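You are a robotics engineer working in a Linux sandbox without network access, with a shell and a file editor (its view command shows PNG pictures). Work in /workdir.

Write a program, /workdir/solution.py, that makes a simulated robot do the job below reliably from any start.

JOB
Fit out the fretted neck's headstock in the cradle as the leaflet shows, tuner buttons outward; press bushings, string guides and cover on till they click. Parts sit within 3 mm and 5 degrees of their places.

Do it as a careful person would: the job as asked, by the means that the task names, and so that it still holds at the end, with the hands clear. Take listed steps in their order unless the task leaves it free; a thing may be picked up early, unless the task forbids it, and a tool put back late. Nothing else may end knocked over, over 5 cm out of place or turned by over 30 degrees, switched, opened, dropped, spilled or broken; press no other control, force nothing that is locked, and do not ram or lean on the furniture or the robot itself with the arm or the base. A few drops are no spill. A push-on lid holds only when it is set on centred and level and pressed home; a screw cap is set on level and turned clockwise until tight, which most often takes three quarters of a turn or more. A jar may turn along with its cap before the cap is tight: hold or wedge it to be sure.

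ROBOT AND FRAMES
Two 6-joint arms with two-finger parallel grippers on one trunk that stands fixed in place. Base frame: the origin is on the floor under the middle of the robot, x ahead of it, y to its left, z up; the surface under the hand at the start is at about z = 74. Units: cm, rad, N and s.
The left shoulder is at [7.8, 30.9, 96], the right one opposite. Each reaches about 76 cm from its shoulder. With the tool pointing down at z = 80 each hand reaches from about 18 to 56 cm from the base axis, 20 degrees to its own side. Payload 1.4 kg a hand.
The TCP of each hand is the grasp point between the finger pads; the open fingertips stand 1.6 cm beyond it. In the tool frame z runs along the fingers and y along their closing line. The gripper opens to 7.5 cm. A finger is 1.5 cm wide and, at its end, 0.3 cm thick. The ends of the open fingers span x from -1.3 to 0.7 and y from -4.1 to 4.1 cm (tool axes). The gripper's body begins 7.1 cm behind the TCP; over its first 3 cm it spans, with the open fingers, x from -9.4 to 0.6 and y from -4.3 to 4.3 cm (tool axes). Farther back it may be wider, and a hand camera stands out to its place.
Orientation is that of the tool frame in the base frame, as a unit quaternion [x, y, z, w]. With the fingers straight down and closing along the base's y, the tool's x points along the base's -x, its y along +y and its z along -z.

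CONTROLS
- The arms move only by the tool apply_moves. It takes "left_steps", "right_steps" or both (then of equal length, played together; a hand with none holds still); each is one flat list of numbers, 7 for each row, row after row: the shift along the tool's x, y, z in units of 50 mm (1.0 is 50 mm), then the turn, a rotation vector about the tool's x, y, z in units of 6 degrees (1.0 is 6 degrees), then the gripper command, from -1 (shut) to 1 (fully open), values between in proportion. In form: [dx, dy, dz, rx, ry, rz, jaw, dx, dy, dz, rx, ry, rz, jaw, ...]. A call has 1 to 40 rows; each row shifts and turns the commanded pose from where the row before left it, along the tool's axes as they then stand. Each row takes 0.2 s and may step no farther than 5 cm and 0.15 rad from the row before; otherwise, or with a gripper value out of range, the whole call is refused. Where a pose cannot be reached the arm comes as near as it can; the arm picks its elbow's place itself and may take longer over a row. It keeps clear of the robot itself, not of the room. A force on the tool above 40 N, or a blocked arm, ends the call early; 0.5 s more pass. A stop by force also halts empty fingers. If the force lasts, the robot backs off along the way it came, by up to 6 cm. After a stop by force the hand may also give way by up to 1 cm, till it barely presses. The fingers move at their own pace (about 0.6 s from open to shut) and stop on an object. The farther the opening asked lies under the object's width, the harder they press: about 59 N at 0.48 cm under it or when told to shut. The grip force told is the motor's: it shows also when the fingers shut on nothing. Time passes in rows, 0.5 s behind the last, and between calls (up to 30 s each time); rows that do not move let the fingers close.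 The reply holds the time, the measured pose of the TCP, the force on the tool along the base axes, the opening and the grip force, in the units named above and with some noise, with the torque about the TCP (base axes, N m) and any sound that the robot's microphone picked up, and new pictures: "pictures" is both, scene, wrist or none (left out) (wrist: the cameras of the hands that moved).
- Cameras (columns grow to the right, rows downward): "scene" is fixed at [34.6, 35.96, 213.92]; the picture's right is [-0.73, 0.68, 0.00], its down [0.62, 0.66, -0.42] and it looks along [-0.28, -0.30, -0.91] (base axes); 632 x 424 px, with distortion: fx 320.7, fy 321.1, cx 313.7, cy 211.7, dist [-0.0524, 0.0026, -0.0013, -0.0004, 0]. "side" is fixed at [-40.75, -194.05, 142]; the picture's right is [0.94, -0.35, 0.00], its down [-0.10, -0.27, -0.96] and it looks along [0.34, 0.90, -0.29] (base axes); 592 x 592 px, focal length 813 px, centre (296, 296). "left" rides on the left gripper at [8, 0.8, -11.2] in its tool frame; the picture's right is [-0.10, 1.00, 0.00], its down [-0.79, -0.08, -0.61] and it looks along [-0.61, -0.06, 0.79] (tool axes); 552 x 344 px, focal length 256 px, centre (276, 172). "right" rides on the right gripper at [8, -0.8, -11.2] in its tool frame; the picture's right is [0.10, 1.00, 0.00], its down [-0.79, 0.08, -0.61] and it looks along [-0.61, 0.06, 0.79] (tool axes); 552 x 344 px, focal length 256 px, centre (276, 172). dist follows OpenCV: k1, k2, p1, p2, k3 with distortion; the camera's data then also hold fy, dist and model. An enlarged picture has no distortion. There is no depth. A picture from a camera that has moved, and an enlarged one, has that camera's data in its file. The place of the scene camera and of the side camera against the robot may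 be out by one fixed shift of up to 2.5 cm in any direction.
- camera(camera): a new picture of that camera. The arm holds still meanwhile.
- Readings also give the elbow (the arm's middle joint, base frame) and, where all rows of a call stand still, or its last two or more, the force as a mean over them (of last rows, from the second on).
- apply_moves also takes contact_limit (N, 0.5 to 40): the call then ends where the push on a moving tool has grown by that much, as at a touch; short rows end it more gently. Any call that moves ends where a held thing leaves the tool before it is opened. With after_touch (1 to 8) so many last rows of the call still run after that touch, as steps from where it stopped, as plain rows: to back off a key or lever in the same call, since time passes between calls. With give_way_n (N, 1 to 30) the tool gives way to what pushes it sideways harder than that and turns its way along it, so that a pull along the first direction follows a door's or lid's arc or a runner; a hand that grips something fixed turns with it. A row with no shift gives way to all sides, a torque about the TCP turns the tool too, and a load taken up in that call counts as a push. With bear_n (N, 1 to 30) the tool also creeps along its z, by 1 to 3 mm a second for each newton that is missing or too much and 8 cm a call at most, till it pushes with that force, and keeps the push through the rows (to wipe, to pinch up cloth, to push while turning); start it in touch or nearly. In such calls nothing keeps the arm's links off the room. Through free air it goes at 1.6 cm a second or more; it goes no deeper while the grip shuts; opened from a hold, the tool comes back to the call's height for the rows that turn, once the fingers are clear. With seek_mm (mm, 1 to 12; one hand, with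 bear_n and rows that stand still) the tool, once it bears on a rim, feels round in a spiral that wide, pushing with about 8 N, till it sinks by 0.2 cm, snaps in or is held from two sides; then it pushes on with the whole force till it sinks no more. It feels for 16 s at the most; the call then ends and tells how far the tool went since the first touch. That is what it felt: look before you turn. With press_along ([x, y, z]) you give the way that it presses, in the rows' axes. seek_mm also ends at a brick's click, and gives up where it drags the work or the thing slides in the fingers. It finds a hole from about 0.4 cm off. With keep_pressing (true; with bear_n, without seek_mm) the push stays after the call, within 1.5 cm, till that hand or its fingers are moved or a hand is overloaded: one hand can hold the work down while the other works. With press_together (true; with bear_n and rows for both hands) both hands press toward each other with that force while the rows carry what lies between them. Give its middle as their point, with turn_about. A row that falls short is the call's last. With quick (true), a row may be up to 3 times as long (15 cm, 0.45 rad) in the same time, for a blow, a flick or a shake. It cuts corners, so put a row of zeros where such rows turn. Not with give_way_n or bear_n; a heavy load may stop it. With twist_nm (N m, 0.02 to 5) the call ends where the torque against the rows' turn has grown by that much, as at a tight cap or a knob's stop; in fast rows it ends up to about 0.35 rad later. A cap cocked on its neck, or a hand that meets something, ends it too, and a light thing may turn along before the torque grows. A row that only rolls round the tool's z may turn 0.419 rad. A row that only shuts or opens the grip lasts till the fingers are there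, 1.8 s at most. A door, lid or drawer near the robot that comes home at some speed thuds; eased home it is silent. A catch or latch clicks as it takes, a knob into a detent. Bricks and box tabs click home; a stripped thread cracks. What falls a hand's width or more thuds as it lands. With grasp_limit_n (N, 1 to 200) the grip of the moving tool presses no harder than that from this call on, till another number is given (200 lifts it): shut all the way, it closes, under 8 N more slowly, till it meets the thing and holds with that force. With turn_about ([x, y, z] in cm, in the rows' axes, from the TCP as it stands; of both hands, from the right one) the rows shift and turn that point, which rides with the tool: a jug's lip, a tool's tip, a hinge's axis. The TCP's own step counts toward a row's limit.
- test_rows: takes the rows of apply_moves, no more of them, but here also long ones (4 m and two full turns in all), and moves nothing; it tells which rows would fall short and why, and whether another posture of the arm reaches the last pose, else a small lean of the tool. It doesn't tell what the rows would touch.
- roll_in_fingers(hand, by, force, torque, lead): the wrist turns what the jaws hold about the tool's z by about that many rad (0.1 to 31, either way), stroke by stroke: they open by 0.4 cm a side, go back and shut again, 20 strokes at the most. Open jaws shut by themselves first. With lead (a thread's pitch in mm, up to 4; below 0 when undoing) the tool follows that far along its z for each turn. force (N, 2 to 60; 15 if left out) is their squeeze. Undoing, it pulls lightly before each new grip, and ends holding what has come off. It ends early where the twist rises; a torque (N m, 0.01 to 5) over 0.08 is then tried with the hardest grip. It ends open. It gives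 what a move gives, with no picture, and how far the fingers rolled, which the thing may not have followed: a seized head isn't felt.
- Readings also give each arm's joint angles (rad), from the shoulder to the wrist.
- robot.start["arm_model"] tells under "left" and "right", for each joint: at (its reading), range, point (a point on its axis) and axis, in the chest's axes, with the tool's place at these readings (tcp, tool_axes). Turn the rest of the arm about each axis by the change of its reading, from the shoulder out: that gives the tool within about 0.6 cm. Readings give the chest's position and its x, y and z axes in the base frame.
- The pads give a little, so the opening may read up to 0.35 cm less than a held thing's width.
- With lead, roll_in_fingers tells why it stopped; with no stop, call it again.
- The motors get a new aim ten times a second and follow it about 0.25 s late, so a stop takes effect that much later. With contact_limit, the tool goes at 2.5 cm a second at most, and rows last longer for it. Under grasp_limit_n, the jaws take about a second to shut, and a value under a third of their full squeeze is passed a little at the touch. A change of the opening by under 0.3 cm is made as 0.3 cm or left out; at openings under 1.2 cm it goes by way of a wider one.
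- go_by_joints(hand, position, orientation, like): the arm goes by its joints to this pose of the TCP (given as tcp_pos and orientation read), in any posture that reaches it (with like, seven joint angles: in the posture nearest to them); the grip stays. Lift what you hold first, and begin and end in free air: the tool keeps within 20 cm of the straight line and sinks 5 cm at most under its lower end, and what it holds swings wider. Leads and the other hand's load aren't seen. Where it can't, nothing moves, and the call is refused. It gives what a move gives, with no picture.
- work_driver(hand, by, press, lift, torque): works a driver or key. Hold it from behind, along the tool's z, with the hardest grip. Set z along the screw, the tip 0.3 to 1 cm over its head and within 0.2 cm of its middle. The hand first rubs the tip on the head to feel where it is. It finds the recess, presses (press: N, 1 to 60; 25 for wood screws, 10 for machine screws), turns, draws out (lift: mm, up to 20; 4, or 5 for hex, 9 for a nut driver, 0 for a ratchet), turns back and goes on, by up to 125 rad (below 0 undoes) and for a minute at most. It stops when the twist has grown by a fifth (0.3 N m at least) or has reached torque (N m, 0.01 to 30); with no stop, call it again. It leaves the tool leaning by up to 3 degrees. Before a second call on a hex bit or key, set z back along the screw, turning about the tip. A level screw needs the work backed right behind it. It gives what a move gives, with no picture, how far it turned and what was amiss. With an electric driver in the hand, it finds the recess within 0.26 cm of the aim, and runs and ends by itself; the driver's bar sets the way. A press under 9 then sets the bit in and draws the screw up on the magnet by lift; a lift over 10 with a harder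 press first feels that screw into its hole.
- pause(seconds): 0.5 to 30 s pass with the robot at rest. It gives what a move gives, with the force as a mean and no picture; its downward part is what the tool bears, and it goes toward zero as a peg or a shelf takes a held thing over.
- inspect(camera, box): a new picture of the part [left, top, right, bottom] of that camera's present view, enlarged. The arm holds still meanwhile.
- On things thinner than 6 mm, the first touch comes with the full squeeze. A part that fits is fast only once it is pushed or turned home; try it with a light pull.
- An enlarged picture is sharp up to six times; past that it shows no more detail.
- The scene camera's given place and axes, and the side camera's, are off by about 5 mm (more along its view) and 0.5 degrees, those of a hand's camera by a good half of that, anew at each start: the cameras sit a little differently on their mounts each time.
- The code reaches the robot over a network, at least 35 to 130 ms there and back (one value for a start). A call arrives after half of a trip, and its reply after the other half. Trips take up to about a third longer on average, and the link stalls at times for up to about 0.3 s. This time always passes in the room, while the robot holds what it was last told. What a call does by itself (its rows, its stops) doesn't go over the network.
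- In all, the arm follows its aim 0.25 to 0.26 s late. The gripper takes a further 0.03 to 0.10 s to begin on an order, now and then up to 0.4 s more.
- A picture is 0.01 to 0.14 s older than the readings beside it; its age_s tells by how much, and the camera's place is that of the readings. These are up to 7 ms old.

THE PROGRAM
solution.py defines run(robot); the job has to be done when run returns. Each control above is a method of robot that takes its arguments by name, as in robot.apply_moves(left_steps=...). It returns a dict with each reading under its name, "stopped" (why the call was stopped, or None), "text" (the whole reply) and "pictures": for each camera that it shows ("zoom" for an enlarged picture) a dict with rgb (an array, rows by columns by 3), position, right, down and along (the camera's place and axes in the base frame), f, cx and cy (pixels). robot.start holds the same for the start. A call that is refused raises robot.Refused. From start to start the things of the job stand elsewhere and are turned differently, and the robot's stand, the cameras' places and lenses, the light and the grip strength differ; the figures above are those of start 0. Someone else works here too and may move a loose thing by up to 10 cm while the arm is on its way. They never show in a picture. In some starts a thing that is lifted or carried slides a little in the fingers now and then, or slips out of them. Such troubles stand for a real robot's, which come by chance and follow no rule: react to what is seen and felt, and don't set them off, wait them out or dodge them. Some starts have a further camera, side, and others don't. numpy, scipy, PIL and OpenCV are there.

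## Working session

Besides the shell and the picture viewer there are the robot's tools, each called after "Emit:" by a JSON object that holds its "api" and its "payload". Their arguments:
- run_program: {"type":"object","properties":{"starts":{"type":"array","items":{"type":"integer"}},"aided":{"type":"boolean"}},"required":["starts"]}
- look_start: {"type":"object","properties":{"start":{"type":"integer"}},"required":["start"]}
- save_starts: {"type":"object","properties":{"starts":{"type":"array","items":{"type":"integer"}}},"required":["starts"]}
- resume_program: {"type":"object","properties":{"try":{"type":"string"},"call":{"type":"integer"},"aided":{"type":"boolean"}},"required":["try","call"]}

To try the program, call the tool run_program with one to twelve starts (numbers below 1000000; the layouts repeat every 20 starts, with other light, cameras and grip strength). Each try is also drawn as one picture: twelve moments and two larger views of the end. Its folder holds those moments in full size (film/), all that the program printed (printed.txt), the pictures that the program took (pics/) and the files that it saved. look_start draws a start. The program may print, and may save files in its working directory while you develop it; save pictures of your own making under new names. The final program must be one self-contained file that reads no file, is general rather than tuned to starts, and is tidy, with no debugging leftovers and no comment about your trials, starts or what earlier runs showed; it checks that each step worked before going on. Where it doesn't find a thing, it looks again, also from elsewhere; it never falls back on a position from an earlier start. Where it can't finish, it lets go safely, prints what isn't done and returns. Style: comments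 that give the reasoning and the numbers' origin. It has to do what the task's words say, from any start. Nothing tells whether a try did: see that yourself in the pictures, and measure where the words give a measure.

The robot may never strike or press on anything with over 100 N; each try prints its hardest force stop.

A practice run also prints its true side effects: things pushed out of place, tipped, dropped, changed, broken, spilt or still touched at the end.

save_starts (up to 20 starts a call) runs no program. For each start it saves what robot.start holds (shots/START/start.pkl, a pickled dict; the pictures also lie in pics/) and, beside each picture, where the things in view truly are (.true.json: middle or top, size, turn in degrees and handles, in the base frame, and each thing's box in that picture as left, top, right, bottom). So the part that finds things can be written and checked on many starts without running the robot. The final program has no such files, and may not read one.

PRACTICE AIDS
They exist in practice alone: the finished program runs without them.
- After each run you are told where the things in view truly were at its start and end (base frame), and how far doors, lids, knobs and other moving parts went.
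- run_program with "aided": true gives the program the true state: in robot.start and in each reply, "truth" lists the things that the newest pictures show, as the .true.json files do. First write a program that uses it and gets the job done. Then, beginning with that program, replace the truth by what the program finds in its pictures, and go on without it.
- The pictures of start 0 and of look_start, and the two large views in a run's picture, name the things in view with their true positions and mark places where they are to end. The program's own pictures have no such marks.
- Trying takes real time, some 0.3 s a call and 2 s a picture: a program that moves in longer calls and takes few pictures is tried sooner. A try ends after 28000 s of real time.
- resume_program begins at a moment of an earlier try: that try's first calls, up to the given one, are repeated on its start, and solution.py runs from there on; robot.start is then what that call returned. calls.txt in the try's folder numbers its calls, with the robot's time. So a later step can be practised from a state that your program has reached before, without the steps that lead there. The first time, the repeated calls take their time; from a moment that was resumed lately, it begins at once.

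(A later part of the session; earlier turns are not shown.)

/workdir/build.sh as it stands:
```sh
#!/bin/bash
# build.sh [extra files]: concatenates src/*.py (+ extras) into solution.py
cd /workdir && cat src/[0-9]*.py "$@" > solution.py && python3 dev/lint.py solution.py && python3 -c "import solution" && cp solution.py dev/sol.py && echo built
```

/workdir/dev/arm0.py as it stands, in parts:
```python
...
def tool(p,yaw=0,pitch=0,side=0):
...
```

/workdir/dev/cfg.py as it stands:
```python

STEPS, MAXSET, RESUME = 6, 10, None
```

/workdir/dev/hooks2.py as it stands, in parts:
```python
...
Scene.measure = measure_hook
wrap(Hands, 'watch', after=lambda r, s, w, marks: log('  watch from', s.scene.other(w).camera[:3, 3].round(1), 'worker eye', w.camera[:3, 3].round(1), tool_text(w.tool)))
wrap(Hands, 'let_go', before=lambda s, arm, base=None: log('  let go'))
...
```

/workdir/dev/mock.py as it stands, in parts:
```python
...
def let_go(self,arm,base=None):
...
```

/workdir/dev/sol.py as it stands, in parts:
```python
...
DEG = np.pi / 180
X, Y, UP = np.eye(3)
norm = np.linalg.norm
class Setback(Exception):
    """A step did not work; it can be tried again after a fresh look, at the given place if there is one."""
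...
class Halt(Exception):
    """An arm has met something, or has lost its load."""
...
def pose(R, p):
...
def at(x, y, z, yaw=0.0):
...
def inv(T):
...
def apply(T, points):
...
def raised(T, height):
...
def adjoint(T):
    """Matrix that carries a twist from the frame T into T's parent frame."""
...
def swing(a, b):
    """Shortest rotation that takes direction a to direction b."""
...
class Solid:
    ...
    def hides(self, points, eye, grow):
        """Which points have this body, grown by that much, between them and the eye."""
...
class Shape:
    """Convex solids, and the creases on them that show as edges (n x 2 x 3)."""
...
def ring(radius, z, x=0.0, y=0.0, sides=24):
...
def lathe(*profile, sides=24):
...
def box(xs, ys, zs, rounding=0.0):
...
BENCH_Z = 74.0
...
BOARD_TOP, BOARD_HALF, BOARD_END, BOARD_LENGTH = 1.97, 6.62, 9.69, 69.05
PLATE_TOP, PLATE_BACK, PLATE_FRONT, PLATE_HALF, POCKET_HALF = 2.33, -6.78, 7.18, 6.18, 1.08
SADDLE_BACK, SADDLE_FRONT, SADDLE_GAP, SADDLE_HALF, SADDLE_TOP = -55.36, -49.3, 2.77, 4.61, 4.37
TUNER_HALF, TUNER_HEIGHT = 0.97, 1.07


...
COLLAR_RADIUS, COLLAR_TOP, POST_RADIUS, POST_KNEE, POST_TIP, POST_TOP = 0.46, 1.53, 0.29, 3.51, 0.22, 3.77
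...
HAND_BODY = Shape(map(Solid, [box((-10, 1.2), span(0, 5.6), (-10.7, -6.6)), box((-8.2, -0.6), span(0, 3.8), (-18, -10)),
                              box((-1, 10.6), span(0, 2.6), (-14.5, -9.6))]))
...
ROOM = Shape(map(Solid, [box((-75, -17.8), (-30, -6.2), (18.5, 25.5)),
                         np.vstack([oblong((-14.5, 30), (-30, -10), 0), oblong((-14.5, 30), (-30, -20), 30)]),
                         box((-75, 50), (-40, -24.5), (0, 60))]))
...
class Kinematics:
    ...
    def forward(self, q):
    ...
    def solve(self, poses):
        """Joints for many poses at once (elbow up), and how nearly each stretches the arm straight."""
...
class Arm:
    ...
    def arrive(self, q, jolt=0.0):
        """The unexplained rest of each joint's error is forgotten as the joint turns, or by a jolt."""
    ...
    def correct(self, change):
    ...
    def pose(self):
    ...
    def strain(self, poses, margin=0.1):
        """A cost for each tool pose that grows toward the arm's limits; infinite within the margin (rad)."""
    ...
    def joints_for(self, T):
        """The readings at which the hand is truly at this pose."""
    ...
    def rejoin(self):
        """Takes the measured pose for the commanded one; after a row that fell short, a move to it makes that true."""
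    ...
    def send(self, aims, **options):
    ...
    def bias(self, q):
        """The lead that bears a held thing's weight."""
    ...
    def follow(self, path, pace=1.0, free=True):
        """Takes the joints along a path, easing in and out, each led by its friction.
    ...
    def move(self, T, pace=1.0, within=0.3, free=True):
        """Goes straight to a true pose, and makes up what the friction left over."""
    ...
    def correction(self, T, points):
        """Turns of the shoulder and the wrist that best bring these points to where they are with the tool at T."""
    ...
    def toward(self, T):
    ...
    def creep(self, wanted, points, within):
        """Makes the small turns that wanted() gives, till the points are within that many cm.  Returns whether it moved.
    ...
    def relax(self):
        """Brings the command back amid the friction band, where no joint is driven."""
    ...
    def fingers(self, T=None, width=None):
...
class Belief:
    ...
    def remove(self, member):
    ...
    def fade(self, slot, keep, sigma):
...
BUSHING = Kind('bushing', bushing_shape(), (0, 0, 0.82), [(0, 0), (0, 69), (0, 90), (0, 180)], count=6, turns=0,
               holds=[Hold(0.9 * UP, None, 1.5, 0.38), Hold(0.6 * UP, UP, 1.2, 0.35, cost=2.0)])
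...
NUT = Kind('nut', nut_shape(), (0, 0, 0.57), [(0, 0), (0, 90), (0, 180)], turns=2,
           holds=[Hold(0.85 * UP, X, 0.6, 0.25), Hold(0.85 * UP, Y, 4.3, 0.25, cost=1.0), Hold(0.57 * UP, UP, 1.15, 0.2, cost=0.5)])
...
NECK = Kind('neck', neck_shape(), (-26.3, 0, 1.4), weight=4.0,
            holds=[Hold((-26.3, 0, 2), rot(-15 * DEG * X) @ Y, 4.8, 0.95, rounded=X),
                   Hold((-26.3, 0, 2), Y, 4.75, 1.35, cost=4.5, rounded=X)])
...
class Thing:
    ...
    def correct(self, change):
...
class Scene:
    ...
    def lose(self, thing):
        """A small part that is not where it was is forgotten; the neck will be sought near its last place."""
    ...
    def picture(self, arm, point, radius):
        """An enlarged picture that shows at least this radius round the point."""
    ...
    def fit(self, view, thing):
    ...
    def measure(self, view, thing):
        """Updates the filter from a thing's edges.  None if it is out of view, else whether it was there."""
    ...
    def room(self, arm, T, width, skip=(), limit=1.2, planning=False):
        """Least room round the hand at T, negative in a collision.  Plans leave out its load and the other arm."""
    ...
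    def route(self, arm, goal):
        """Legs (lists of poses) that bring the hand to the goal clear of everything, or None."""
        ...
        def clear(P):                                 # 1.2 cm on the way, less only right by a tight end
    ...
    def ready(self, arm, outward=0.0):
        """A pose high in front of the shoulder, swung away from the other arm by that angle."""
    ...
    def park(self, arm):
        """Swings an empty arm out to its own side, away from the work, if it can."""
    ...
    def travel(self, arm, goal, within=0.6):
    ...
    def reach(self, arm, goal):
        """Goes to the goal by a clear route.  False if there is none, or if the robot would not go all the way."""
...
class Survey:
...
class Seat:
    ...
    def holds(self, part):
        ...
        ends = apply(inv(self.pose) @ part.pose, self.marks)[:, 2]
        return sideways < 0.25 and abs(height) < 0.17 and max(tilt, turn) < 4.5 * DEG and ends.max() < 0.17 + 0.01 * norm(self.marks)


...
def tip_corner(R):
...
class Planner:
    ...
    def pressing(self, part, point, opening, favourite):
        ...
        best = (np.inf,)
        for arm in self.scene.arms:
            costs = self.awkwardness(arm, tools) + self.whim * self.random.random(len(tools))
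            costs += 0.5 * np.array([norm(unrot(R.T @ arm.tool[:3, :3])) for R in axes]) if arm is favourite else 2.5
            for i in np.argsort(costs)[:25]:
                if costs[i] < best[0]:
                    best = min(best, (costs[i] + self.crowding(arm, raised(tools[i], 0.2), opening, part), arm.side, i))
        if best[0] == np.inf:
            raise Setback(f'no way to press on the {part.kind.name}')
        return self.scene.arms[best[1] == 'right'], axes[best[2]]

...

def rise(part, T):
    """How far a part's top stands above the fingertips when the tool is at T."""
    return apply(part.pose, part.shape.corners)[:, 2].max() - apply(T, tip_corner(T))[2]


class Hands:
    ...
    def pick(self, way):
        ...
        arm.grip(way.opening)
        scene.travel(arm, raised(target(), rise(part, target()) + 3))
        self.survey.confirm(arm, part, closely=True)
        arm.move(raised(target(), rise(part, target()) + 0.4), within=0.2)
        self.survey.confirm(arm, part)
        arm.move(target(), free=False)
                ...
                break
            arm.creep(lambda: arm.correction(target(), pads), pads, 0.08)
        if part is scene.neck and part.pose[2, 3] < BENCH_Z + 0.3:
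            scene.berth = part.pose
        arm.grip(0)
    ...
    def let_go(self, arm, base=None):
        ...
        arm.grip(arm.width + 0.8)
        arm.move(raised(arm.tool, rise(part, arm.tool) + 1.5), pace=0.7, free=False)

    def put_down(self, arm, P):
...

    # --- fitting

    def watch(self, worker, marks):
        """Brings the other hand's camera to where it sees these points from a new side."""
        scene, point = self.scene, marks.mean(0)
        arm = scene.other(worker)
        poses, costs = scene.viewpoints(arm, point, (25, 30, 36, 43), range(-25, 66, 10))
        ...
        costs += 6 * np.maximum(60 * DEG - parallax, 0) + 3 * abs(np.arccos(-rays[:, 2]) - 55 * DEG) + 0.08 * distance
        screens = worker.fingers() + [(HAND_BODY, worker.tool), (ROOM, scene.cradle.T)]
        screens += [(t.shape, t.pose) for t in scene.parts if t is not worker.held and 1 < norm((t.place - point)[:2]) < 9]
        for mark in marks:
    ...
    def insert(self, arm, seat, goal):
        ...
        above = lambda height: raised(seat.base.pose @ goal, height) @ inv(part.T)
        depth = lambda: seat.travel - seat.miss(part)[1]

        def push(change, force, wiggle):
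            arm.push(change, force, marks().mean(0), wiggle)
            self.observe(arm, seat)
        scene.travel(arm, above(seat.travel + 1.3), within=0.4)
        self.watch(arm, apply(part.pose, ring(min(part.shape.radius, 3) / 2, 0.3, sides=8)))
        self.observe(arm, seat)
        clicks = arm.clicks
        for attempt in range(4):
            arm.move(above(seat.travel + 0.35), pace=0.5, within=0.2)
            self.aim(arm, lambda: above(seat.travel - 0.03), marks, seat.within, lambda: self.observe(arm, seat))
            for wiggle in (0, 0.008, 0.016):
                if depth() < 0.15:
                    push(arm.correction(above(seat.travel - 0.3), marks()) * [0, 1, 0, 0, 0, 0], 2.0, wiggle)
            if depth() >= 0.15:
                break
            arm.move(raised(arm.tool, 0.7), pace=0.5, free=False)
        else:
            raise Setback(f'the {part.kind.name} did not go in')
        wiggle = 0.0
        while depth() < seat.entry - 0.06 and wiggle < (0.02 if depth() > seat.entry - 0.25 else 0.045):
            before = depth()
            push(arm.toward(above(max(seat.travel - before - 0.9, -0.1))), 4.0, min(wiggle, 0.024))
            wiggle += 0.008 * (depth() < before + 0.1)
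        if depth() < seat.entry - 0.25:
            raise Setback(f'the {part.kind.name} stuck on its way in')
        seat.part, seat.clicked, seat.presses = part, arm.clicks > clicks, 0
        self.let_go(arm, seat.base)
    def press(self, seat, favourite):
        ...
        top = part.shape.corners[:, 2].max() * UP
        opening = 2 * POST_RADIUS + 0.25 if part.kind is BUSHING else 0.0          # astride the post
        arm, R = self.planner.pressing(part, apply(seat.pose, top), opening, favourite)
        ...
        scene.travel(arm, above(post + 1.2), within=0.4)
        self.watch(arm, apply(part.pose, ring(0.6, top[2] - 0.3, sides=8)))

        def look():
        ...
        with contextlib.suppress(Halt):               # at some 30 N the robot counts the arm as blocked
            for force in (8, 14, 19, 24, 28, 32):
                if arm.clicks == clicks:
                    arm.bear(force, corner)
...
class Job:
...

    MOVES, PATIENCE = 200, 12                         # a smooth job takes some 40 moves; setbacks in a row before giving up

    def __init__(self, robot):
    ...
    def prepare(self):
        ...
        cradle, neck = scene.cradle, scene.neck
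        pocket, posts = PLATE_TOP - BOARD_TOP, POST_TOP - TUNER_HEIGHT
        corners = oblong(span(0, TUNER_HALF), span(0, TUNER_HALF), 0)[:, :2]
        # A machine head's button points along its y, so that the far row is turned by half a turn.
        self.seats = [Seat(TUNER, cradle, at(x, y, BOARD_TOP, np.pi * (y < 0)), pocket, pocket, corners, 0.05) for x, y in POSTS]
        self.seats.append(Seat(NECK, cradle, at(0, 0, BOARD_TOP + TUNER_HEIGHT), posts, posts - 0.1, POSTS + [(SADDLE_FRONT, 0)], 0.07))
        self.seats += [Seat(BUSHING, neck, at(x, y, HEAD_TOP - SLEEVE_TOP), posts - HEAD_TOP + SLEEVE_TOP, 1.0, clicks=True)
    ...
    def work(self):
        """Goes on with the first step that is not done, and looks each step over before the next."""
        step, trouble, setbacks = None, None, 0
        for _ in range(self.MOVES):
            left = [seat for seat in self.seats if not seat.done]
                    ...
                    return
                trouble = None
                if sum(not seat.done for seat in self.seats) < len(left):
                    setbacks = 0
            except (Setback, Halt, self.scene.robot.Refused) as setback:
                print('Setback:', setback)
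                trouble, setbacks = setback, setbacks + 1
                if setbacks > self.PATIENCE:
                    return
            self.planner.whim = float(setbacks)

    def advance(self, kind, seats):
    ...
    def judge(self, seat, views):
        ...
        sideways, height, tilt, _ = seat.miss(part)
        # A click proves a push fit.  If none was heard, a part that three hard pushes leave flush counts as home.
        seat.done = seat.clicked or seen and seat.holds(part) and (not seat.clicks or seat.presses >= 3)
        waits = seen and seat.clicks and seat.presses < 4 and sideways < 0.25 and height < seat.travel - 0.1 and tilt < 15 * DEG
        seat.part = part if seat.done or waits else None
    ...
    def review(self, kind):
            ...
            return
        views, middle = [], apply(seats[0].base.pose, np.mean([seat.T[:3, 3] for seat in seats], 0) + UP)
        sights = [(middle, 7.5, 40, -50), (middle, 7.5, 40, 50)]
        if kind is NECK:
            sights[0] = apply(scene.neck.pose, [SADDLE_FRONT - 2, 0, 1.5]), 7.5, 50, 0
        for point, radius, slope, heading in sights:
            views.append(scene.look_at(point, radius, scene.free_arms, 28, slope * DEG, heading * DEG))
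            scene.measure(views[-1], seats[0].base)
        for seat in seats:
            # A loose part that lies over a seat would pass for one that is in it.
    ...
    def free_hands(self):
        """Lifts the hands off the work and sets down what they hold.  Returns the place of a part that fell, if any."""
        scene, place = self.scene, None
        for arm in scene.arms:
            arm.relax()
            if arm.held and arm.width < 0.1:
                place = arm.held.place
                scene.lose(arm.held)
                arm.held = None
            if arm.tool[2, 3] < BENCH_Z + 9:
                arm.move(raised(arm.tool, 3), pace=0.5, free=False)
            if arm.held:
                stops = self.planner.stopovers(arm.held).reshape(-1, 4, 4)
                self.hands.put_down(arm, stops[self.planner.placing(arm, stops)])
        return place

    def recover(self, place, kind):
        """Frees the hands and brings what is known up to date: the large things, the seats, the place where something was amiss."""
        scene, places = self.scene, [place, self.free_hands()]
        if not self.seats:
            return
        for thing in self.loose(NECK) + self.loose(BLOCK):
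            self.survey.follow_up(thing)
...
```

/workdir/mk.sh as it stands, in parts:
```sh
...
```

```bash
cd /workdir && mkdir -p bak && cp -r src bak/src_1240 && cd dev && cat > /tmp/e1.py <<'E'
from sub import sub
# ---- arm
sub('4', '''        load = self.bias(path[-1])
        self.send(aims + [aims[-1], aims[-1], path[-1] + load + self.centre])
        if free:
            lag = aims[-1] - load - self.q
            if (abs(lag - self.centre) > 3 * self.FRICTION + 0.03).any():
                raise Halt(f'something holds the {self.side} arm back')
            surplus = np.clip(lag - self.centre - way * self.band, -0.02, 0.02) * (run > 0.012)
''', '''        load = self.bias(path[-1])
        self.send(aims + [aims[-1], aims[-1], path[-1] + load + self.centre])
        if not self.keeps_up():
            raise Halt(f'something holds the {self.side} arm back')
        if free:
            surplus = np.clip(aims[-1] - load - self.q - self.centre - way * self.band, -0.02, 0.02) * (run > 0.012)
''')
sub('4', '''    def effort(self, q, force, point):''', '''    def keeps_up(self):
        """Whether the joints are where they were sent, but for friction.  If not, the command starts anew from the readings."""
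        if (abs(self.aim - self.q - self.bias(self.q) - self.centre) < 2 * self.FRICTION + 0.03).all():
            return True
        self.lost = True
        self.rejoin()
        return False

    def effort(self, q, force, point):''')
sub('4', '''            self.follow([self.joints_for(T)])

''', '''            self.follow([self.joints_for(T)])
        if free and norm(self.tool[:3, 3] - T[:3, 3]) > within + 0.7:
            raise Halt(f'something is in the way of the {self.side} hand')

''')
sub('4', '''        motion = self.motion(points)
        for count in range(8):''', '''        motion, start, learned = self.motion(points), self.q, self.pulse.copy()
        for count in range(8):''')
sub('4', '''            done = (self.q - before) / np.where(active, left, 1)
''', '''            if abs(self.q - start)[[0, 2]].max() > 0.012:         # idle joints give way: the hand touches something
                self.pulse = learned
                break
            done = (self.q - before) / np.where(active, left, 1)
''')
sub('4', '''        """Presses straight down with a point of the tool that rests on something."""
        lead = self.effort(self.q, -force * UP, point)
        end = self.q + self.centre + lead + np.clip(lead, -self.FRICTION, self.FRICTION)
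        self.send(np.linspace(self.aim, end, 4)[[1, 2, 3, 3]])
        self.arrive(self.q, jolt=0.3)
''', '''        """Presses straight down for a moment with a point of the tool that rests on something.

        It eases off in the same call: between calls the robot may drop a hard push, and its command with it."""
        lead = self.effort(self.q, -force * UP, point)
        rest = self.q + self.centre
        ramp = np.linspace(rest, rest + lead + np.clip(lead, -self.FRICTION, self.FRICTION), 4)
        self.send(ramp[[1, 2, 3, 3, 3, 3, 2, 1]])
        self.arrive(self.q, jolt=0.3)
''')
sub('4', '''        self.send(np.linspace(self.aim, end, 3 + int(abs(end - self.aim).max() / 0.06))[1:])
''', '''        self.send(np.linspace(self.aim, end, 3 + int(abs(end - self.aim).max() / 0.06))[1:])
        self.keeps_up()
''')
sub('4', '''    def balls(self, T):
''', '''    def as_read(self, T):
        """About where the robot itself takes the tool to be when it is truly at T."""
        return self.kin.forward(self.kin.solve((inv(self.stand) @ T)[None])[0][0] - self.errors[self.ZERO])

    def balls(self, T):
''')
sub('4', '''    def error_terms(self, q, lag):''', '''    def forget(self):
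        self.belief.fade(self.slot, np.zeros(len(self.errors)), self.DOUBT)
        self.correct(self.USUAL - self.errors)

    def error_terms(self, q, lag):''')
# ---- shapes
sub('2', '''(-3.5, -5.05, 0.66, 0.23, 1.73),
          (-7.1''', '''(-3.5, -5.05, 0.66, 0.23, 1.73),
          (-4.6, -9.2, 0.66, 0.25, 2.2), (-7.1''')
sub('2', '''# The robot's own platform and mast (lowest and highest corners in the base frame), and how far it keeps
# the middles of the gripper's body and of the camera from them.
TRUNK, TRUNK_GAPS = np.array([[(-14, -44, 80), (13, 44, 89.5)], [(-8, -5, 89), (3, 5, 150)]]), np.array([9.7, 6.0])
''', '''# The robot's own platform and mast in the base frame, and how far it keeps the middles of the gripper's
# body and of the camera from them.
TRUNK = Shape(map(Solid, [box((-14, 13), (-44, 44), (80, 89.5)), box((-8, 3), (-5, 5), (89, 150))]))
TRUNK_SHY, TRUNK_GAPS = [(-2, 0, -9), (8, 0, -12)], np.array([9.7, 6.0])
''')
# ---- vision
sub('3', '''        self.T, self.support, self.count = expected, 0.0, 0
''', '''        self.T, self.support, self.core, self.count = expected, 0.0, 0.0, 0
''')
sub('3', '''        A = adjoint(pose(swing(UP, middle - eye), middle))
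''', '''        A = adjoint(pose(swing(UP, middle - eye), middle))
        self.ray = A[:, 2]
''')
sub('3', '''        self.count, self.support = len(points), self.match.mean()
''', '''        self.count, self.support = len(points), self.match.mean()
        # Long straight edges match anywhere along them: only the edges round a large thing's origin prove it.
        near = norm(points[:, :2], axis=1) < 6
        self.core = self.match[near].sum() / max(near.sum(), 30)
''')
# ---- scene
sub('5', '''    def floor(self, point):''', '''    def forget(self):
        """Drops all that was found and learned, since a false find spoils the rest."""
        for thing in self.things:
            self.belief.remove(thing)
        self.cradle = self.block = self.neck = None
        self.parts = []
        for arm in self.arms:
            arm.forget()

    def floor(self, point):''')
sub('5', '''        back, found = inv(view.arm.camera), []
        for other in self.things:''', '''        back, found = inv(view.arm.camera), [(TRUNK, np.eye(4), 0.0)]
        for other in self.things:''')
sub('5', '''        soften = np.linalg.inv(np.eye(6) + fit.information @ fit.slack)
''', '''        slack = fit.slack
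        # A hand's camera sees its load alike each time, so that errors in distance would never average out.
        if thing is view.arm.held and fit.ray @ (fit.covariance - 2 * slack) @ fit.ray < 0:
            slack = slack + 4 * np.outer(fit.ray, fit.ray)
        soften = np.linalg.inv(np.eye(6) + fit.information @ slack)
''')
sub('5', '''        if fit.count < 20:
            return None''', '''        if fit.count < (12 if thing.holder in self.arms else 20):
            return None''')
sub('5', '''        for low, high in TRUNK:
            near = centres[[10, 12]]
            limit = min(limit, (norm(near - np.clip(near, low, high), axis=1) - TRUNK_GAPS).min() + spare)
''', '''        shy = apply(arm.as_read(T), TRUNK_SHY)
        for solid in TRUNK.solids:
            nearest = np.clip(shy, solid.corners.min(0), solid.corners.max(0))
            limit = min(limit, (norm(shy - nearest, axis=1) - TRUNK_GAPS).min() + spare)
''')
sub('5', '''        """Lists of stops between two poses, the simplest first: straight, over the top, or drawn in toward the shoulder."""
''', '''        """Lists of stops between two poses: straight, over the top, round a corner, or drawn in toward the shoulder."""
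''')
sub('5', '''        for height in max(start[2, 3], goal[2, 3]) + np.array([0, 1.5, 3.5, 7, 13]):
            yield [raised(P, height - P[2, 3]) for P in (start, goal)]
''', '''        tops = [[raised(P, max(start[2, 3], goal[2, 3]) + over - P[2, 3]) for P in (start, goal)] for over in (0, 1.5, 3.5, 7, 13)]
        yield from tops
        for (a, b), axis in itertools.product(tops[1:3], (X, Y)):
            yield [a, pose(b[:3, :3], b[:3, 3] + axis * (a - b)[:3, 3]), b]
''')
sub('5', '''    def route(self, arm, goal):
        """Legs (lists of poses) that bring the hand to the goal clear of everything, or None."""''',
'''    def route(self, arm, goal, berth):
        """Legs (lists of poses) that bring the hand to the goal with this much room round it, or None."""''')
sub('5', '''        def clear(P):                                 # 1.2 cm on the way, less only right by a tight end
            return self.room(arm, P, arm.width) >= min(1.2, *(''', '''        def clear(P):                                 # less will do only right by a tight end
            return self.room(arm, P, arm.width) >= min(berth, *(''')
sub('5', '''            if not self.reach(arm, goal):
                raise Setback(f'no clear way''', '''            if not (self.reach(arm, goal) or self.reach(arm, goal, 0.7)):
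                raise Setback(f'no clear way''')
sub('5', '''    def reach(self, arm, goal):
        """Goes to the goal by a clear route.  False if there is none, or if the robot would not go all the way."""
        legs = self.route(arm, goal)''', '''    def reach(self, arm, goal, berth=1.2):
        """Goes to the goal by a clear route.  False if there is none, or if the robot would not go all the way."""
        legs = self.route(arm, goal, berth)''')
sub('5', '''        return poses, arm.strain(poses) + np.where(poses[:, 2, 3] < BENCH_Z + 7, np.inf, 0)
''', '''        blind = TRUNK.solids[0].hides((poses @ arm.lens)[:, :3, 3], point, 1.0)
        return poses, arm.strain(poses) + np.where(blind | (poses[:, 2, 3] < BENCH_Z + 7), np.inf, 0)
''')
sub('5', '''    def look_at(self, point, radius, arms, distance=28.0, slope=30 * DEG, heading=None, make_way=True):
        """A picture of the point from about that distance, angle off the vertical and heading."""
''', '''    def face(self, point, arms, distance=28.0, slope=30 * DEG, heading=None, make_way=True):
        """Brings a camera to about that distance, angle off the vertical and heading from the point.  Returns its arm."""
''')
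sub('5', '''        return self.picture(self.go_best(choices, make_way), point, radius)
''', '''        return self.go_best(choices, make_way)

    def look_at(self, point, radius, *how, **options):
        return self.picture(self.face(point, *how, **options), point, radius)
''')
# ---- survey
sub('7', '''            # Long straight edges match anywhere along them: only a thing's telling end proves it.
            whole = view.inside(view.project(apply(fit.T, ring(5, 1.5, sides=8)))).all()
            if fit.count > 80 and whole and fit.support > best[0]:''', '''            whole = view.inside(view.project(apply(fit.T, ring(5, 1.5, sides=8)))).all()
            if fit.count > 80 and whole and fit.core > 0.5 and fit.support > best[0]:''')
sub('7', '''        self.scene, self.rounds = scene, 0
''', '''        self.scene, self.rounds = scene, 0
        self.outlooks = collections.deque([(35, 22), (25, 0), (45, 30), (15, 15), (45, 10), (25, 35)])   # degrees inward and up
''')
sub('7', '''        scene = self.scene
        for arm in scene.arms:
            scene.travel(arm, raised(scene.ready(arm), 3), within=2)''', '''        scene = self.scene
        scene.forget()
        for arm in scene.arms:
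            scene.travel(arm, raised(scene.ready(arm), 3), within=2)''')
sub('7', '''        for inward, pitch in ((35, 22), (25, 0), (45, 30), (15, 15), (45, 10), (25, 35)):
''', '''        for _ in range(len(self.outlooks)):
            inward, pitch = self.outlooks[0]
            self.outlooks.rotate(-1)
''')
sub('7', '''        scene = self.scene
        for arm in scene.arms[::-1]:
            scene.park(scene.other(arm))''', '''        scene, proofs = self.scene, 0
        for arm in scene.arms[::-1]:
            scene.park(scene.other(arm))''')
sub('7', '''                    for other in scene.things:
                        scene.measure(view, other)
        scene.block =''', '''                    for other in scene.things:
                        scene.measure(view, other)
                    proofs += thing is scene.cradle and scene.fit(view, thing).core > 0.5
            if not proofs:
                raise Setback('the cradle is not where it seemed')
        scene.block =''')
sub('7', '''        if fit.support > 0.6 and fit.surprise < 5:''', '''        if fit.support > 0.6 and fit.core > 0.5 and fit.surprise < 5:''')
E
PYTHONPATH=. python3 /tmp/e1.py && cat sub.py && grep -n "berth" ../src/*.py | cut -c1-110; sed -n 36,77p ../src/3_vision.py
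```

```text
def sub(path, old, new, count=1):
    path=path if path.startswith('/') else __import__('glob').glob('/workdir/src/%s*.py'%path)[0]
    s=open(path).read()
    assert old in s, (path, old)
    assert count!=1 or s.count(old)==1, ('ambiguous', path, old)
    open(path,'w').write(s.replace(old,new,count))
../src/5_scene.py:161:        self.berth = None                             # where the neck last lay on the b
../src/5_scene.py:330:    def route(self, arm, goal, berth):
../src/5_scene.py:337:            return self.room(arm, P, arm.width) >= min(berth, *(room + 0.5 * norm(P[:2, 
../src/5_scene.py:375:    def reach(self, arm, goal, berth=1.2):
../src/5_scene.py:377:        legs = self.route(arm, goal, berth)
../src/8_plan.py:149:            return self.scene.berth[None, None]
../src/9a_hands.py:48:            scene.berth = part.pose
    def inside(self, pixels, border=4):
        return ((pixels >= border) & (pixels < self.size - border)).all(-1)

    def fill(self, mask, corners, value):
        """Paints the outline of a convex body, as far as it lies before the camera."""
        front, behind = corners[corners[:, 2] > 1], corners[corners[:, 2] <= 1][:, None]
        cuts = behind + (front - behind) * (1 - behind[..., 2:]) / (front[:, 2:] - behind[..., 2:])
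        if len(front):
            pixels = self.project(np.vstack([front, cuts.reshape(-1, 3)]))
            cv2.fillConvexPoly(mask, cv2.convexHull(pixels.round().astype(np.int32)), value)

    def edges(self, shape, T, screens=(), step=4.0):
        """Visible points on a shape's edges (in its own frame), and their normals in the picture.

        Each screen is a shape, its pose and a margin."""
        corners = apply(T, shape.corners)
        flat = self.project(corners)
        pairs, first = [shape.creases], shape.creases.size
        for solid in shape.solids:
            last = first + len(solid.corners)
            if solid.finish and corners[first:last, 2].min() > 2:
                hull = first + cv2.convexHull(flat[first:last].astype(np.float32), returnPoints=False)[:, 0]
                pairs.append(np.c_[hull, np.roll(hull, -1)])
            first = last
        pairs = np.concatenate(pairs)
        pairs = pairs[corners[pairs, 2].max(1) > 2.5]
        ends, depth = shape.corners[pairs], corners[pairs, 2]
        for i in (0, 1):                              # cut off what runs on behind the camera
            part = np.clip((2 - depth[:, i]) / np.maximum(depth[:, 1 - i] - depth[:, i], 1e-9), 0, 1)
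            ends[:, i] += part[:, None] * (ends[:, 1 - i] - ends[:, i])
            depth[:, i] = np.maximum(depth[:, i], 2)
        run = np.diff(self.project(apply(T, ends)), axis=1)[:, 0]
        length = np.maximum(norm(run, axis=1), 1e-6)
        total = np.r_[0, np.cumsum(length)]
        along = np.arange(step / 2, total[-1], step)
        k = np.searchsorted(total, along) - 1
        part = (along - total[k]) / length[k]
        part = part * depth[k, 0] / (part * depth[k, 0] + (1 - part) * depth[k, 1])
        points = ends[k, 0] + part[:, None] * (ends[k, 1] - ends[k, 0])
        seen = np.flatnonzero(self.inside(self.project(apply(T, points))))
        for other, pose_other, margin in [(shape, T, -0.015), *screens]:
            back = inv(pose_other)
```

```bash
cd /workdir/dev && cat > /tmp/e2.py <<'E'
from sub import sub
sub('5', 'def route(self, arm, goal, berth):', 'def route(self, arm, goal, leeway):')
sub('5', '>= min(berth, *(', '>= min(leeway, *(')
sub('5', 'def reach(self, arm, goal, berth=1.2):', 'def reach(self, arm, goal, leeway=1.2):')
sub('5', 'self.route(arm, goal, berth)', 'self.route(arm, goal, leeway)')
sub('9a', '''def rise(part, T):
    """How far a part's top stands above the fingertips when the tool is at T."""
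    return apply(part.pose, part.shape.corners)[:, 2].max() - apply(T, tip_corner(T))[2]
''', '''def withdrawn(T, part, width, spare):
    """The tool drawn up from T till both fingertips are that far above the part; the fingers stay in their planes."""
    lowest = apply(T, tip_corner(T))[2] - abs(T[2, 1]) * width / 2
    way = UP - T[2, 1] * T[:3, 1]
    return pose(T[:3, :3], T[:3, 3] + way / way[2] * (apply(part.pose, part.shape.corners)[:, 2].max() + spare - lowest))
''')
sub('9a', '''        scene.travel(arm, raised(target(), rise(part, target()) + 3))
        self.survey.confirm(arm, part, closely=True)
        arm.move(raised(target(), rise(part, target()) + 0.4), within=0.2)
''', '''        scene.travel(arm, withdrawn(target(), part, way.opening, 3))
        self.survey.confirm(arm, part, closely=True)
        arm.move(withdrawn(target(), part, way.opening, 0.4), within=0.2)
''')
sub('9a', '''                break
            arm.creep(lambda: arm.correction(target(), pads), pads, 0.08)
''', '''                break
            if norm(miss) > 0.8:
                raise Setback(f'the fingers are stopped short of the {part.kind.name}', part.place)
            arm.creep(lambda: arm.correction(target(), pads), pads, 0.08)
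''')
sub('9a', '''        arm.move(raised(arm.tool, rise(part, arm.tool) + 1.5), pace=0.7, free=False)
''', '''        arm.move(withdrawn(arm.tool, part, arm.width, 1.5), pace=0.7, free=False)
''')
sub('9a', '''    # --- fitting

    def watch(self, worker, marks):
        """Brings the other hand's camera to where it sees these points from a new side."""
        scene, point = self.scene, marks.mean(0)
''', '''    def abandon(self, arm):
        """Lets go of a part that can't be laid down well: over the open bench if possible, as low as it will go."""
        scene, part = self.scene, arm.held
        for place in self.planner.free_places(part):
            if scene.reach(arm, at(*place - part.place + 5 * UP) @ arm.tool):
                break
        drop = next(h for h in np.arange(0, 60, 0.2) if scene.room(arm, raised(arm.tool, -h), arm.width) < 0.3)
        arm.move(raised(arm.tool, -drop), pace=0.4, free=False)
        self.let_go(arm)

    # --- fitting

    def watch(self, worker, T, marks, anew=False):
        """Brings the other hand's camera to where it sees these points from a second side, with the worker's tool at T."""
        scene, point = self.scene, marks.mean(0)
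''')
sub('9a', '''        screens = worker.fingers() + [(HAND_BODY, worker.tool), (ROOM, scene.cradle.T)]
''', '''        costs += 4 * anew * (rays @ rays[-1] > np.cos(20 * DEG))
        screens = worker.fingers(T) + [(HAND_BODY, T), (ROOM, scene.cradle.T)]
''')
sub('9a', '''        scene.travel(arm, above(seat.travel + 1.3), within=0.4)
        self.watch(arm, apply(part.pose, ring(min(part.shape.radius, 3) / 2, 0.3, sides=8)))
        self.observe(arm, seat)
        clicks = arm.clicks
        for attempt in range(4):
            arm.move(above(seat.travel + 0.35), pace=0.5, within=0.2)
            self.aim(arm, lambda: above(seat.travel - 0.03), marks, seat.within, lambda: self.observe(arm, seat))
            for wiggle in (0, 0.008, 0.016):
                if depth() < 0.15:
                    push(arm.correction(above(seat.travel - 0.3), marks()) * [0, 1, 0, 0, 0, 0], 2.0, wiggle)
            if depth() >= 0.15:
                break
            arm.move(raised(arm.tool, 0.7), pace=0.5, free=False)
        else:
            raise Setback(f'the {part.kind.name} did not go in')
        wiggle = 0.0
        while depth() < seat.entry - 0.06 and wiggle < (0.02 if depth() > seat.entry - 0.25 else 0.045):
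            before = depth()
            push(arm.toward(above(max(seat.travel - before - 0.9, -0.1))), 4.0, min(wiggle, 0.024))
            wiggle += 0.008 * (depth() < before + 0.1)
        if depth() < seat.entry - 0.25:
            raise Setback(f'the {part.kind.name} stuck on its way in')
        seat.part''', '''        corners = part.shape.corners
        foot = min(norm(corners[corners[:, 2] < 0.3, :2], axis=1).max(), 1.5)
        clicks, ledge = arm.clicks, seat.travel       # the height at which the part is next likely to catch
        scene.travel(arm, above(ledge + 1.3), within=0.4)
        for attempt in range(6):
            if attempt in (0, 2, 4) and ledge == seat.travel:
                sights = lathe(*[(foot, z) for z in (0.1, 0.35, 0.6)], sides=4)
                self.watch(arm, above(ledge + 0.2), apply(above(ledge + 0.2) @ part.T, sights), anew=attempt > 0)
                look()
            arm.move(above(ledge + 0.35), pace=0.5, within=0.2, free=ledge == seat.travel)
            self.aim(arm, lambda: above(ledge - 0.03), marks, seat.within, look)
            for wiggle in (0, 0.008, 0.016):
                if height() > ledge - 0.15:
                    push(arm.correction(above(ledge - 0.3), marks()) * [0, 1, 0, 0, 0, 0], 2.0, wiggle)
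            wiggle, passed = 0.0, height() <= ledge - 0.15
            while passed and height() > home + 0.06 and wiggle < 0.02:
                before = height()
                push(arm.toward(above(max(before - 0.9, -0.1))), 4.0, wiggle)
                wiggle += 0.008 * (height() > before - 0.1)
            if height() < min(home + 0.25, seat.travel - 0.15):
                break
            ledge = height() if passed else ledge
            arm.move(raised(arm.tool, 0.7 if ledge == seat.travel else 0.3), pace=0.5, free=False)
        else:
            raise Setback(f'the {part.kind.name} did not go in')
        for _ in range(4 * (part.kind is NUT)):       # its slot is open at the ends, so that nothing centres it
            if arm.creep(lambda: arm.correction(above(height()), marks()) * [0, 0, 0, 1, 1, 1], marks(), 0.07):
                look()
        seat.part''')
sub('9a', '''        depth = lambda: seat.travel - seat.miss(part)[1]

        def push(change, force, wiggle):
            arm.push(change, force, marks().mean(0), wiggle)
            self.observe(arm, seat)
''', '''        height, home = lambda: seat.miss(part)[1], seat.travel - seat.entry
        look = lambda: self.observe(arm, seat)

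        def push(change, force, wiggle):              # at the pads, since the neck would tip between them
            arm.push(change, force, apply(part.T, part.hold.point), wiggle)
            look()
''')
sub('9a', '''if part.kind is BUSHING else 0.0          # astride the post''', '''if part.kind is BUSHING else 0.3          # astride the post''')
sub('9a', '''        self.watch(arm, apply(part.pose, ring(0.6, top[2] - 0.3, sides=8)))
''', '''        self.watch(arm, above(post + 0.2), apply(part.pose, ring(0.6, top[2] - 0.3, sides=8)))
''')
sub('9a', '''            for force in (8, 14, 19, 24, 28, 32):
''', '''            for force in (14, 20, 25, 30, 35):
''')
sub('8', '''        return sideways < 0.25 and abs(height) < 0.17''', '''        return sideways < 0.22 and abs(height) < 0.17''')
# ---- job
sub('9b', '''    MOVES, PATIENCE = 200, 12                         # a smooth job takes some 40 moves; setbacks in a row before giving up
''', '''    MOVES, PATIENCE = 250, 40                         # in all, and with no gain; a smooth job takes some 40
''')
sub('9b', '''        pocket, posts = PLATE_TOP - BOARD_TOP, POST_TOP - TUNER_HEIGHT
''', '''        pocket, posts = PLATE_TOP - BOARD_TOP, BOARD_TOP + POST_TOP - NECK_SEAT
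''')
sub('9b', '''at(0, 0, BOARD_TOP + TUNER_HEIGHT), posts, posts - 0.1,''', '''at(0, 0, NECK_SEAT), posts, posts - 0.05,''')
sub('2', '''TUNER_HALF, TUNER_HEIGHT = 0.97, 1.07
''', '''TUNER_HALF, TUNER_HEIGHT, NECK_SEAT = 0.97, 1.07, 3.12
''')
sub('9b', '''        step, trouble, setbacks = None, None, 0
''', '''        step, trouble, idle = None, None, 0
''')
sub('9b', '''                trouble = None
                if sum(not seat.done for seat in self.seats) < len(left):
                    setbacks = 0
            except (Setback, Halt, self.scene.robot.Refused) as setback:
                print('Setback:', setback)
                trouble, setbacks = setback, setbacks + 1
                if setbacks > self.PATIENCE:
                    return
            self.planner.whim = float(setbacks)
''', '''                trouble = None
            except (Setback, Halt, self.scene.robot.Refused) as setback:
                print('Setback:', setback)
                trouble = setback
            idle = 0 if sum(not seat.done for seat in self.seats) < len(left) else idle + 1
            if idle > self.PATIENCE:
                return
            self.planner.whim = np.clip(idle / 2 - 1.5, 0, 8)         # what has failed is tried in other ways
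''')
sub('9b', 'waits = seen and seat.clicks and seat.presses < 4 and', 'waits = seen and seat.clicks and seat.presses < 6 and')
sub('9b', '''a part that three hard pushes leave flush counts as home.''', '''a part that five hard pushes leave flush counts as home.''')
sub('9b', '''seat.presses >= 3)''', '''seat.presses >= 5)''')
sub('9b', '''        views, middle = [], apply(seats[0].base.pose, np.mean([seat.T[:3, 3] for seat in seats], 0) + UP)
        sights = [(middle, 7.5, 40, -50), (middle, 7.5, 40, 50)]
        if kind is NECK:
            sights[0] = apply(scene.neck.pose, [SADDLE_FRONT - 2, 0, 1.5]), 7.5, 50, 0
        for point, radius, slope, heading in sights:
            views.append(scene.look_at(point, radius, scene.free_arms, 28, slope * DEG, heading * DEG))
            scene.measure(views[-1], seats[0].base)
''', '''        eyes, middle = [], apply(seats[0].base.pose, np.mean([seat.T[:3, 3] for seat in seats], 0) + UP)
        heel = apply(scene.neck.pose, [SADDLE_FRONT - 2, 0, 1.5]), 50, 0
        # A picture counts only while its arm stays put, so each arm takes one, when both are in place.
        for arm, (point, slope, heading) in zip(scene.arms, [(middle, 40, -50), heel if kind is NECK else (middle, 40, 50)]):
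            with contextlib.suppress(Setback):
                eyes.append((scene.face(point, [arm], 28, slope * DEG, heading * DEG, make_way=not eyes), point))
        if not eyes:
            raise Setback(f'no place to look at the {kind.name} from')
        views = [scene.picture(arm, point, 7.5) for arm, point in eyes]
        for view in views:
            scene.measure(view, seats[0].base)
''')
sub('9b', '''        """Lifts the hands off the work and sets down what they hold.  Returns the place of a part that fell, if any."""
        scene, place = self.scene, None
        for arm in scene.arms:
            arm.relax()
            if arm.held and arm.width < 0.1:
                place = arm.held.place
                scene.lose(arm.held)
                arm.held = None
            if arm.tool[2, 3] < BENCH_Z + 9:
                arm.move(raised(arm.tool, 3), pace=0.5, free=False)
            if arm.held:
                stops = self.planner.stopovers(arm.held).reshape(-1, 4, 4)
                self.hands.put_down(arm, stops[self.planner.placing(arm, stops)])
        return place
''', '''        """Lifts the hands off the work and sets down what they hold.  Returns the place of a part that fell, if any."""
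        scene, place = self.scene, None
        for arm in scene.arms:
            arm.relax()
            part = arm.held
            if part and arm.width < 0.1:
                place, arm.held = part.place, None
                scene.lose(part)
            if arm.tool[2, 3] < BENCH_Z + 9:
                arm.move(raised(arm.tool, 3), pace=0.5, free=False)
            if arm.held:
                try:
                    stops = self.planner.stopovers(part).reshape(-1, 4, 4)
                    self.hands.put_down(arm, stops[self.planner.placing(arm, stops)])
                except Setback:
                    if part is scene.neck:
                        raise
                    self.hands.abandon(arm)
                    place = part.place
        return place
''')
sub('9b', '''        for arm in self.scene.arms:
            with contextlib.suppress(*failures):
                self.scene.park(arm)
''', '''        for arm in self.scene.arms:
            with contextlib.suppress(*failures):
                if arm.held:
                    self.hands.abandon(arm)
        for arm in self.scene.arms:
            with contextlib.suppress(*failures):
                self.scene.park(arm)
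''')
E
PYTHONPATH=. python3 /tmp/e2.py && cd .. && sed -i "s/after=lambda r, s, w, marks: log('  watch from'/after=lambda r, s, w, *a, **k: log('  watch from'/" dev/hooks2.py && ./build.sh && cat dev/mock.py | head -70 && grep -n "TRUNK" dev/*.py | cut -c1-80
```

```text
built
"""Flow test: perfect arms, no pictures."""
import sys; sys.path.insert(0,'/workdir'); sys.path.insert(0,'/workdir/dev')
from data import *
import sol, traceback
np.set_printoptions(precision=3, suppress=True, linewidth=170)
class Refused(Exception): pass
class FakeRobot:
    Refused=Refused
    def __init__(s,st): s.start=st; s.state={k:v for k,v in st.items() if k.startswith(('left_','right_'))}; s.rows=0
    def test_rows(s,**k): DEV['calls']+=1; return dict(text='ok')
    def apply_moves(s,pictures=None,**k):
        DEV['calls']+=1
        for arm in s.scene.arms:
            rows=k.get(arm.side+'_steps')
            if rows is None: continue
            rows=np.reshape(rows,(-1,7)); s.rows+=len(rows)+2.5
            assert len(rows)<=40 and norm(rows[:,:3],axis=1).max()<=1 and norm(rows[:,3:6],axis=1).max()*6*DEG<=0.15 and abs(rows[:,6]).max()<=1
            T=arm.command; q=np.array(s.state[arm.side+'_joint angles'])[arm.kin.MOVING]; aim=arm.aim
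            for r in rows:
                T=T@twist(np.r_[r[:3]*5,r[3:6]*6*DEG]); aim=arm.kin.refine(T,aim)
                a=aim-arm.bias(aim)
                q=np.clip(q,a-arm.FRICTION,a+arm.FRICTION)
            if s.block: q=s.block(arm,q)
            T=arm.kin.forward(q); full=np.zeros(7); full[arm.kin.MOVING]=q
            w=(rows[-1,6]+1)*3.75
            if w<0.05 and s.width: w=s.width
            s.state.update({arm.side+'_joint angles':full,arm.side+'_tcp_pos':T[:3,3],arm.side+'_orientation':Rotation.from_matrix(T[:3,:3]).as_quat(),arm.side+'_width':w})
        return dict(s.state,stopped=None,text='heard: snap' if s.block else '')
    block=None; width=0
def picture(self,arm,point,radius):
    DEV['pics']+=1; DEV['calls']+=1
    v=View(dict(rgb=np.zeros((344,552,3)),f=256,cx=276,cy=172)); v.arm=arm
    X=apply(inv(arm.camera),point); u=v.project(X)
    if not v.inside(u): log('!!! point out of view',arm.side,u)
    return v
Scene.picture=picture
Scene.measure=lambda s,v,t: True
Scene.accept=None
def sound(s,seat,part,views):
    if not seat.part: return 0
    part.put(raised(seat.T,0.12*(seat.clicks and not seat.clicked)),np.eye(6)*1e-4,seat.base); return 0.7
Survey.sound=sound
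Survey.follow_up=lambda *a:None
Survey.scan=lambda s,v: None
sol.Evidence=type('E',(),dict(__init__=lambda *a:None,identify=lambda *a:None))
_pick=Hands.pick
def pick(self,way):
    R.width=way.hold.width-0.2
    try: return _pick(self,way)
    finally: pass
Hands.pick=pick
_lg=Hands.let_go
def let_go(self,arm,base=None):
    R.width=0; return _lg(self,arm,base)
Hands.let_go=let_go
_bear=Arm.bear
def bear(self,*a):
    q0=self.q; R.block=lambda arm,q:q0
    _bear(self,*a); R.block=None
Arm.bear=bear
def setup(s):
    global R
    st=pickle.load(open('/workdir/shots/%d/start.pkl'%s,'rb')); R=FakeRobot(st); DEV['robot']=R
    J=Job(R); S=R.scene=J.scene
    for t in pickle.load(open('/workdir/runs/014_start%d/label.pkl'%s,'rb'))['truth']:
        k=KN[t['name']]; T=tpose(t)
        if T is None:
            rest=min(k.rests,key=lambda r:abs(np.arccos(r[2,2])/DEG-t['tilt'])); T=at(*t['centre'][:2],74.0 if t['centre'][2]<75.3 else 75.32,t['yaw']*DEG)@rest
        th=Thing(S.belief,k,T,np.eye(6)*1e-4)
        if k is CRADLE: S.cradle=th
dev/sol.py:395:TRUNK = Shape(map(Solid, [box((-14, 13), (-44, 44), (80, 89.5)), 
dev/sol.py:396:TRUNK_SHY, TRUNK_GAPS = [(-2, 0, -9), (8, 0, -12)], np.array([9.7
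dev/sol.py:1266:        back, found = inv(view.arm.camera), [(TRUNK, np.eye(4), 
dev/sol.py:1338:        shy = apply(arm.as_read(T), TRUNK_SHY)
dev/sol.py:1339:        for solid in TRUNK.solids:
dev/sol.py:1341:            limit = min(limit, (norm(shy - nearest, axis=1) - TR
dev/sol.py:1430:        blind = TRUNK.solids[0].hides((poses @ arm.lens)[:, :3, 
dev/t_probe.py:32:            log(arm.side, m[1], m[2], T[:3, 3], 'trunk %.2f' %
dev/t_probe.py:38:        if np.isfinite(R.strain(np.array([T, at(-12, 0, 0) @ T
dev/t_probe.py:39:            while gap(HAND_BODY, T, TRUNK, np.eye(4), 20) > 5:
dev/why.py:6:    for i,(low,high) in enumerate(TRUNK):
dev/why.py:7:        near=centres[[10,12]]; out['trunk%d'%i]=(norm(near-np.clip(
```

```bash
cd /workdir && python3 - <<'E'
import sys; sys.path.insert(0,'dev')
from sub import sub
sub('/workdir/dev/why.py', """    for i,(low,high) in enumerate(TRUNK):
        near=centres[[10,12]];""", """    for i,so in enumerate(TRUNK.solids):
        low,high=so.corners.min(0),so.corners.max(0); near=apply(arm.as_read(T),TRUNK_SHY);""")
E
./mk.sh 99 99 && cd dev && (for n in 0 2 4 6; do python3 mock.py $n > /tmp/m$n.txt 2>&1; done & for n in 1 3 5; do python3 mock.py $n > /tmp/m$n.txt 2>&1; done; wait); for n in 0 1 2 3 4 5 6; do echo "== $n: stop $(grep -c STOPOVER /tmp/m$n.txt)"; grep "SETBACK\|END\|Error\|HALT\|PLAN neck" /tmp/m$n.txt | cut -c1-140 | head -5; done
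```

```text
built
== 0: stop 2
[c237 p90 cpu5] PLAN neck [ 34.  -38.1  75.4] right cost 6.1 hold 1 yaw -268 pitch -30 open 5.8 seat [0.  0.  3.1]
[c933 p356 cpu21] END 0 robot time 1044
== 1: stop 3
[c230 p91 cpu5] PLAN neck [ 44.5 -27.   75.4] right cost 6.3 hold 0 yaw -269 pitch 5 open 5.8 seat [0.  0.  3.1]
[c923 p358 cpu18] END 1 robot time 990
== 2: stop 5
[c227 p86 cpu5] PLAN neck [ 39.  -34.3  75.4] right cost 6.4 hold 0 yaw -89 pitch 5 open 5.8 seat [0.  0.  3.1]
[c980 p367 cpu22] END 2 robot time 1105
== 3: stop 5
[c245 p91 cpu5] PLAN neck [ 37.  -36.5  75.4] right cost 6.3 hold 0 yaw 270 pitch 5 open 5.8 seat [0.  0.  3.1]
[c1008 p369 cpu21] END 3 robot time 1197
== 4: stop 3
[c209 p86 cpu4] PLAN neck [ 43.  -32.9  75.4] right cost 6.4 hold 0 yaw -269 pitch 5 open 5.8 seat [0.  0.  3.1]
[c830 p318 cpu18] SETBACK no cover is to be seen
[c838 p320 cpu18] SETBACK no cover is to be seen
[c844 p322 cpu18] SETBACK no cover is to be seen
[c850 p324 cpu18] SETBACK no cover is to be seen
== 5: stop 2
[c237 p94 cpu6] PLAN neck [ 25.8 -33.1  75.4] right cost 5.6 hold 1 yaw -269 pitch -25 open 5.8 seat [0.  0.  3.1]
[c933 p361 cpu24] END 5 robot time 1051
== 6: stop 2
[c239 p90 cpu5] PLAN neck [ 32.1 -42.8  75.4] right cost 6.2 hold 1 yaw -265 pitch -30 open 5.8 seat [0.  0.  3.1]
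[c946 p357 cpu22] END 6 robot time 1086
```

```bash
cd /workdir && cat mk.sh dev/cfg.py dev/t_job.py
```

```text
#!/bin/bash
# mk.sh STEPS MAXSETBACKS [checkpoint]: development build
cd /workdir; R=None; [ -n "$3" ] && R="'/workdir/$3'"
echo -e "\nSTEPS, MAXSET, RESUME = $1, $2, $R" > dev/cfg.py
./build.sh dev/cfg.py dev/hooks.py dev/hooks2.py dev/t_job.py

STEPS, MAXSET, RESUME = 99, 99, None


def run(robot):
    import traceback
    robot = Recorder(robot)
    job = None
    try:
        if RESUME:
            job = load(RESUME)
            DEV['calls'] = int(RESUME[-8:-4])
        else:
            job = Job(robot)
        job.work()
        checkpoint(job)
        job.leave()
    except StopIteration:
        print('stopped by limit', collections.Counter(s.kind.name for s in job.seats if not s.done))
    except Exception:
        print(traceback.format_exc()[-1500:])
    flush_overlay()
    print(DEV['calls'], DEV['pics'])


def _limit(*a, **k):
    DEV['setbacks'] = DEV.get('setbacks', 0) + 1
    if DEV['setbacks'] > MAXSET:
        raise StopIteration


wrap(Job, 'recover', before=_limit)
wrap(Job, 'prepare', after=lambda r, job: report(job.scene))
```

```bash
cd /workdir && sed -i "s/    if DEV\['setbacks'\] > MAXSET:/    if DEV['setbacks'] > MAXSET or DEV['pics'] > STEPS:/" dev/t_job.py && cat >> dev/t_job.py <<'E'


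def _limit2(*a, **k):
    if DEV['pics'] > STEPS:
        raise StopIteration


wrap(Job, 'advance', before=_limit2)
E
./mk.sh 720 12; df -h /workdir | tail -1; du -sh runs
```

```text
built
/dev/vda        252G  9.7G   72G  12% /
8.1G	runs
```

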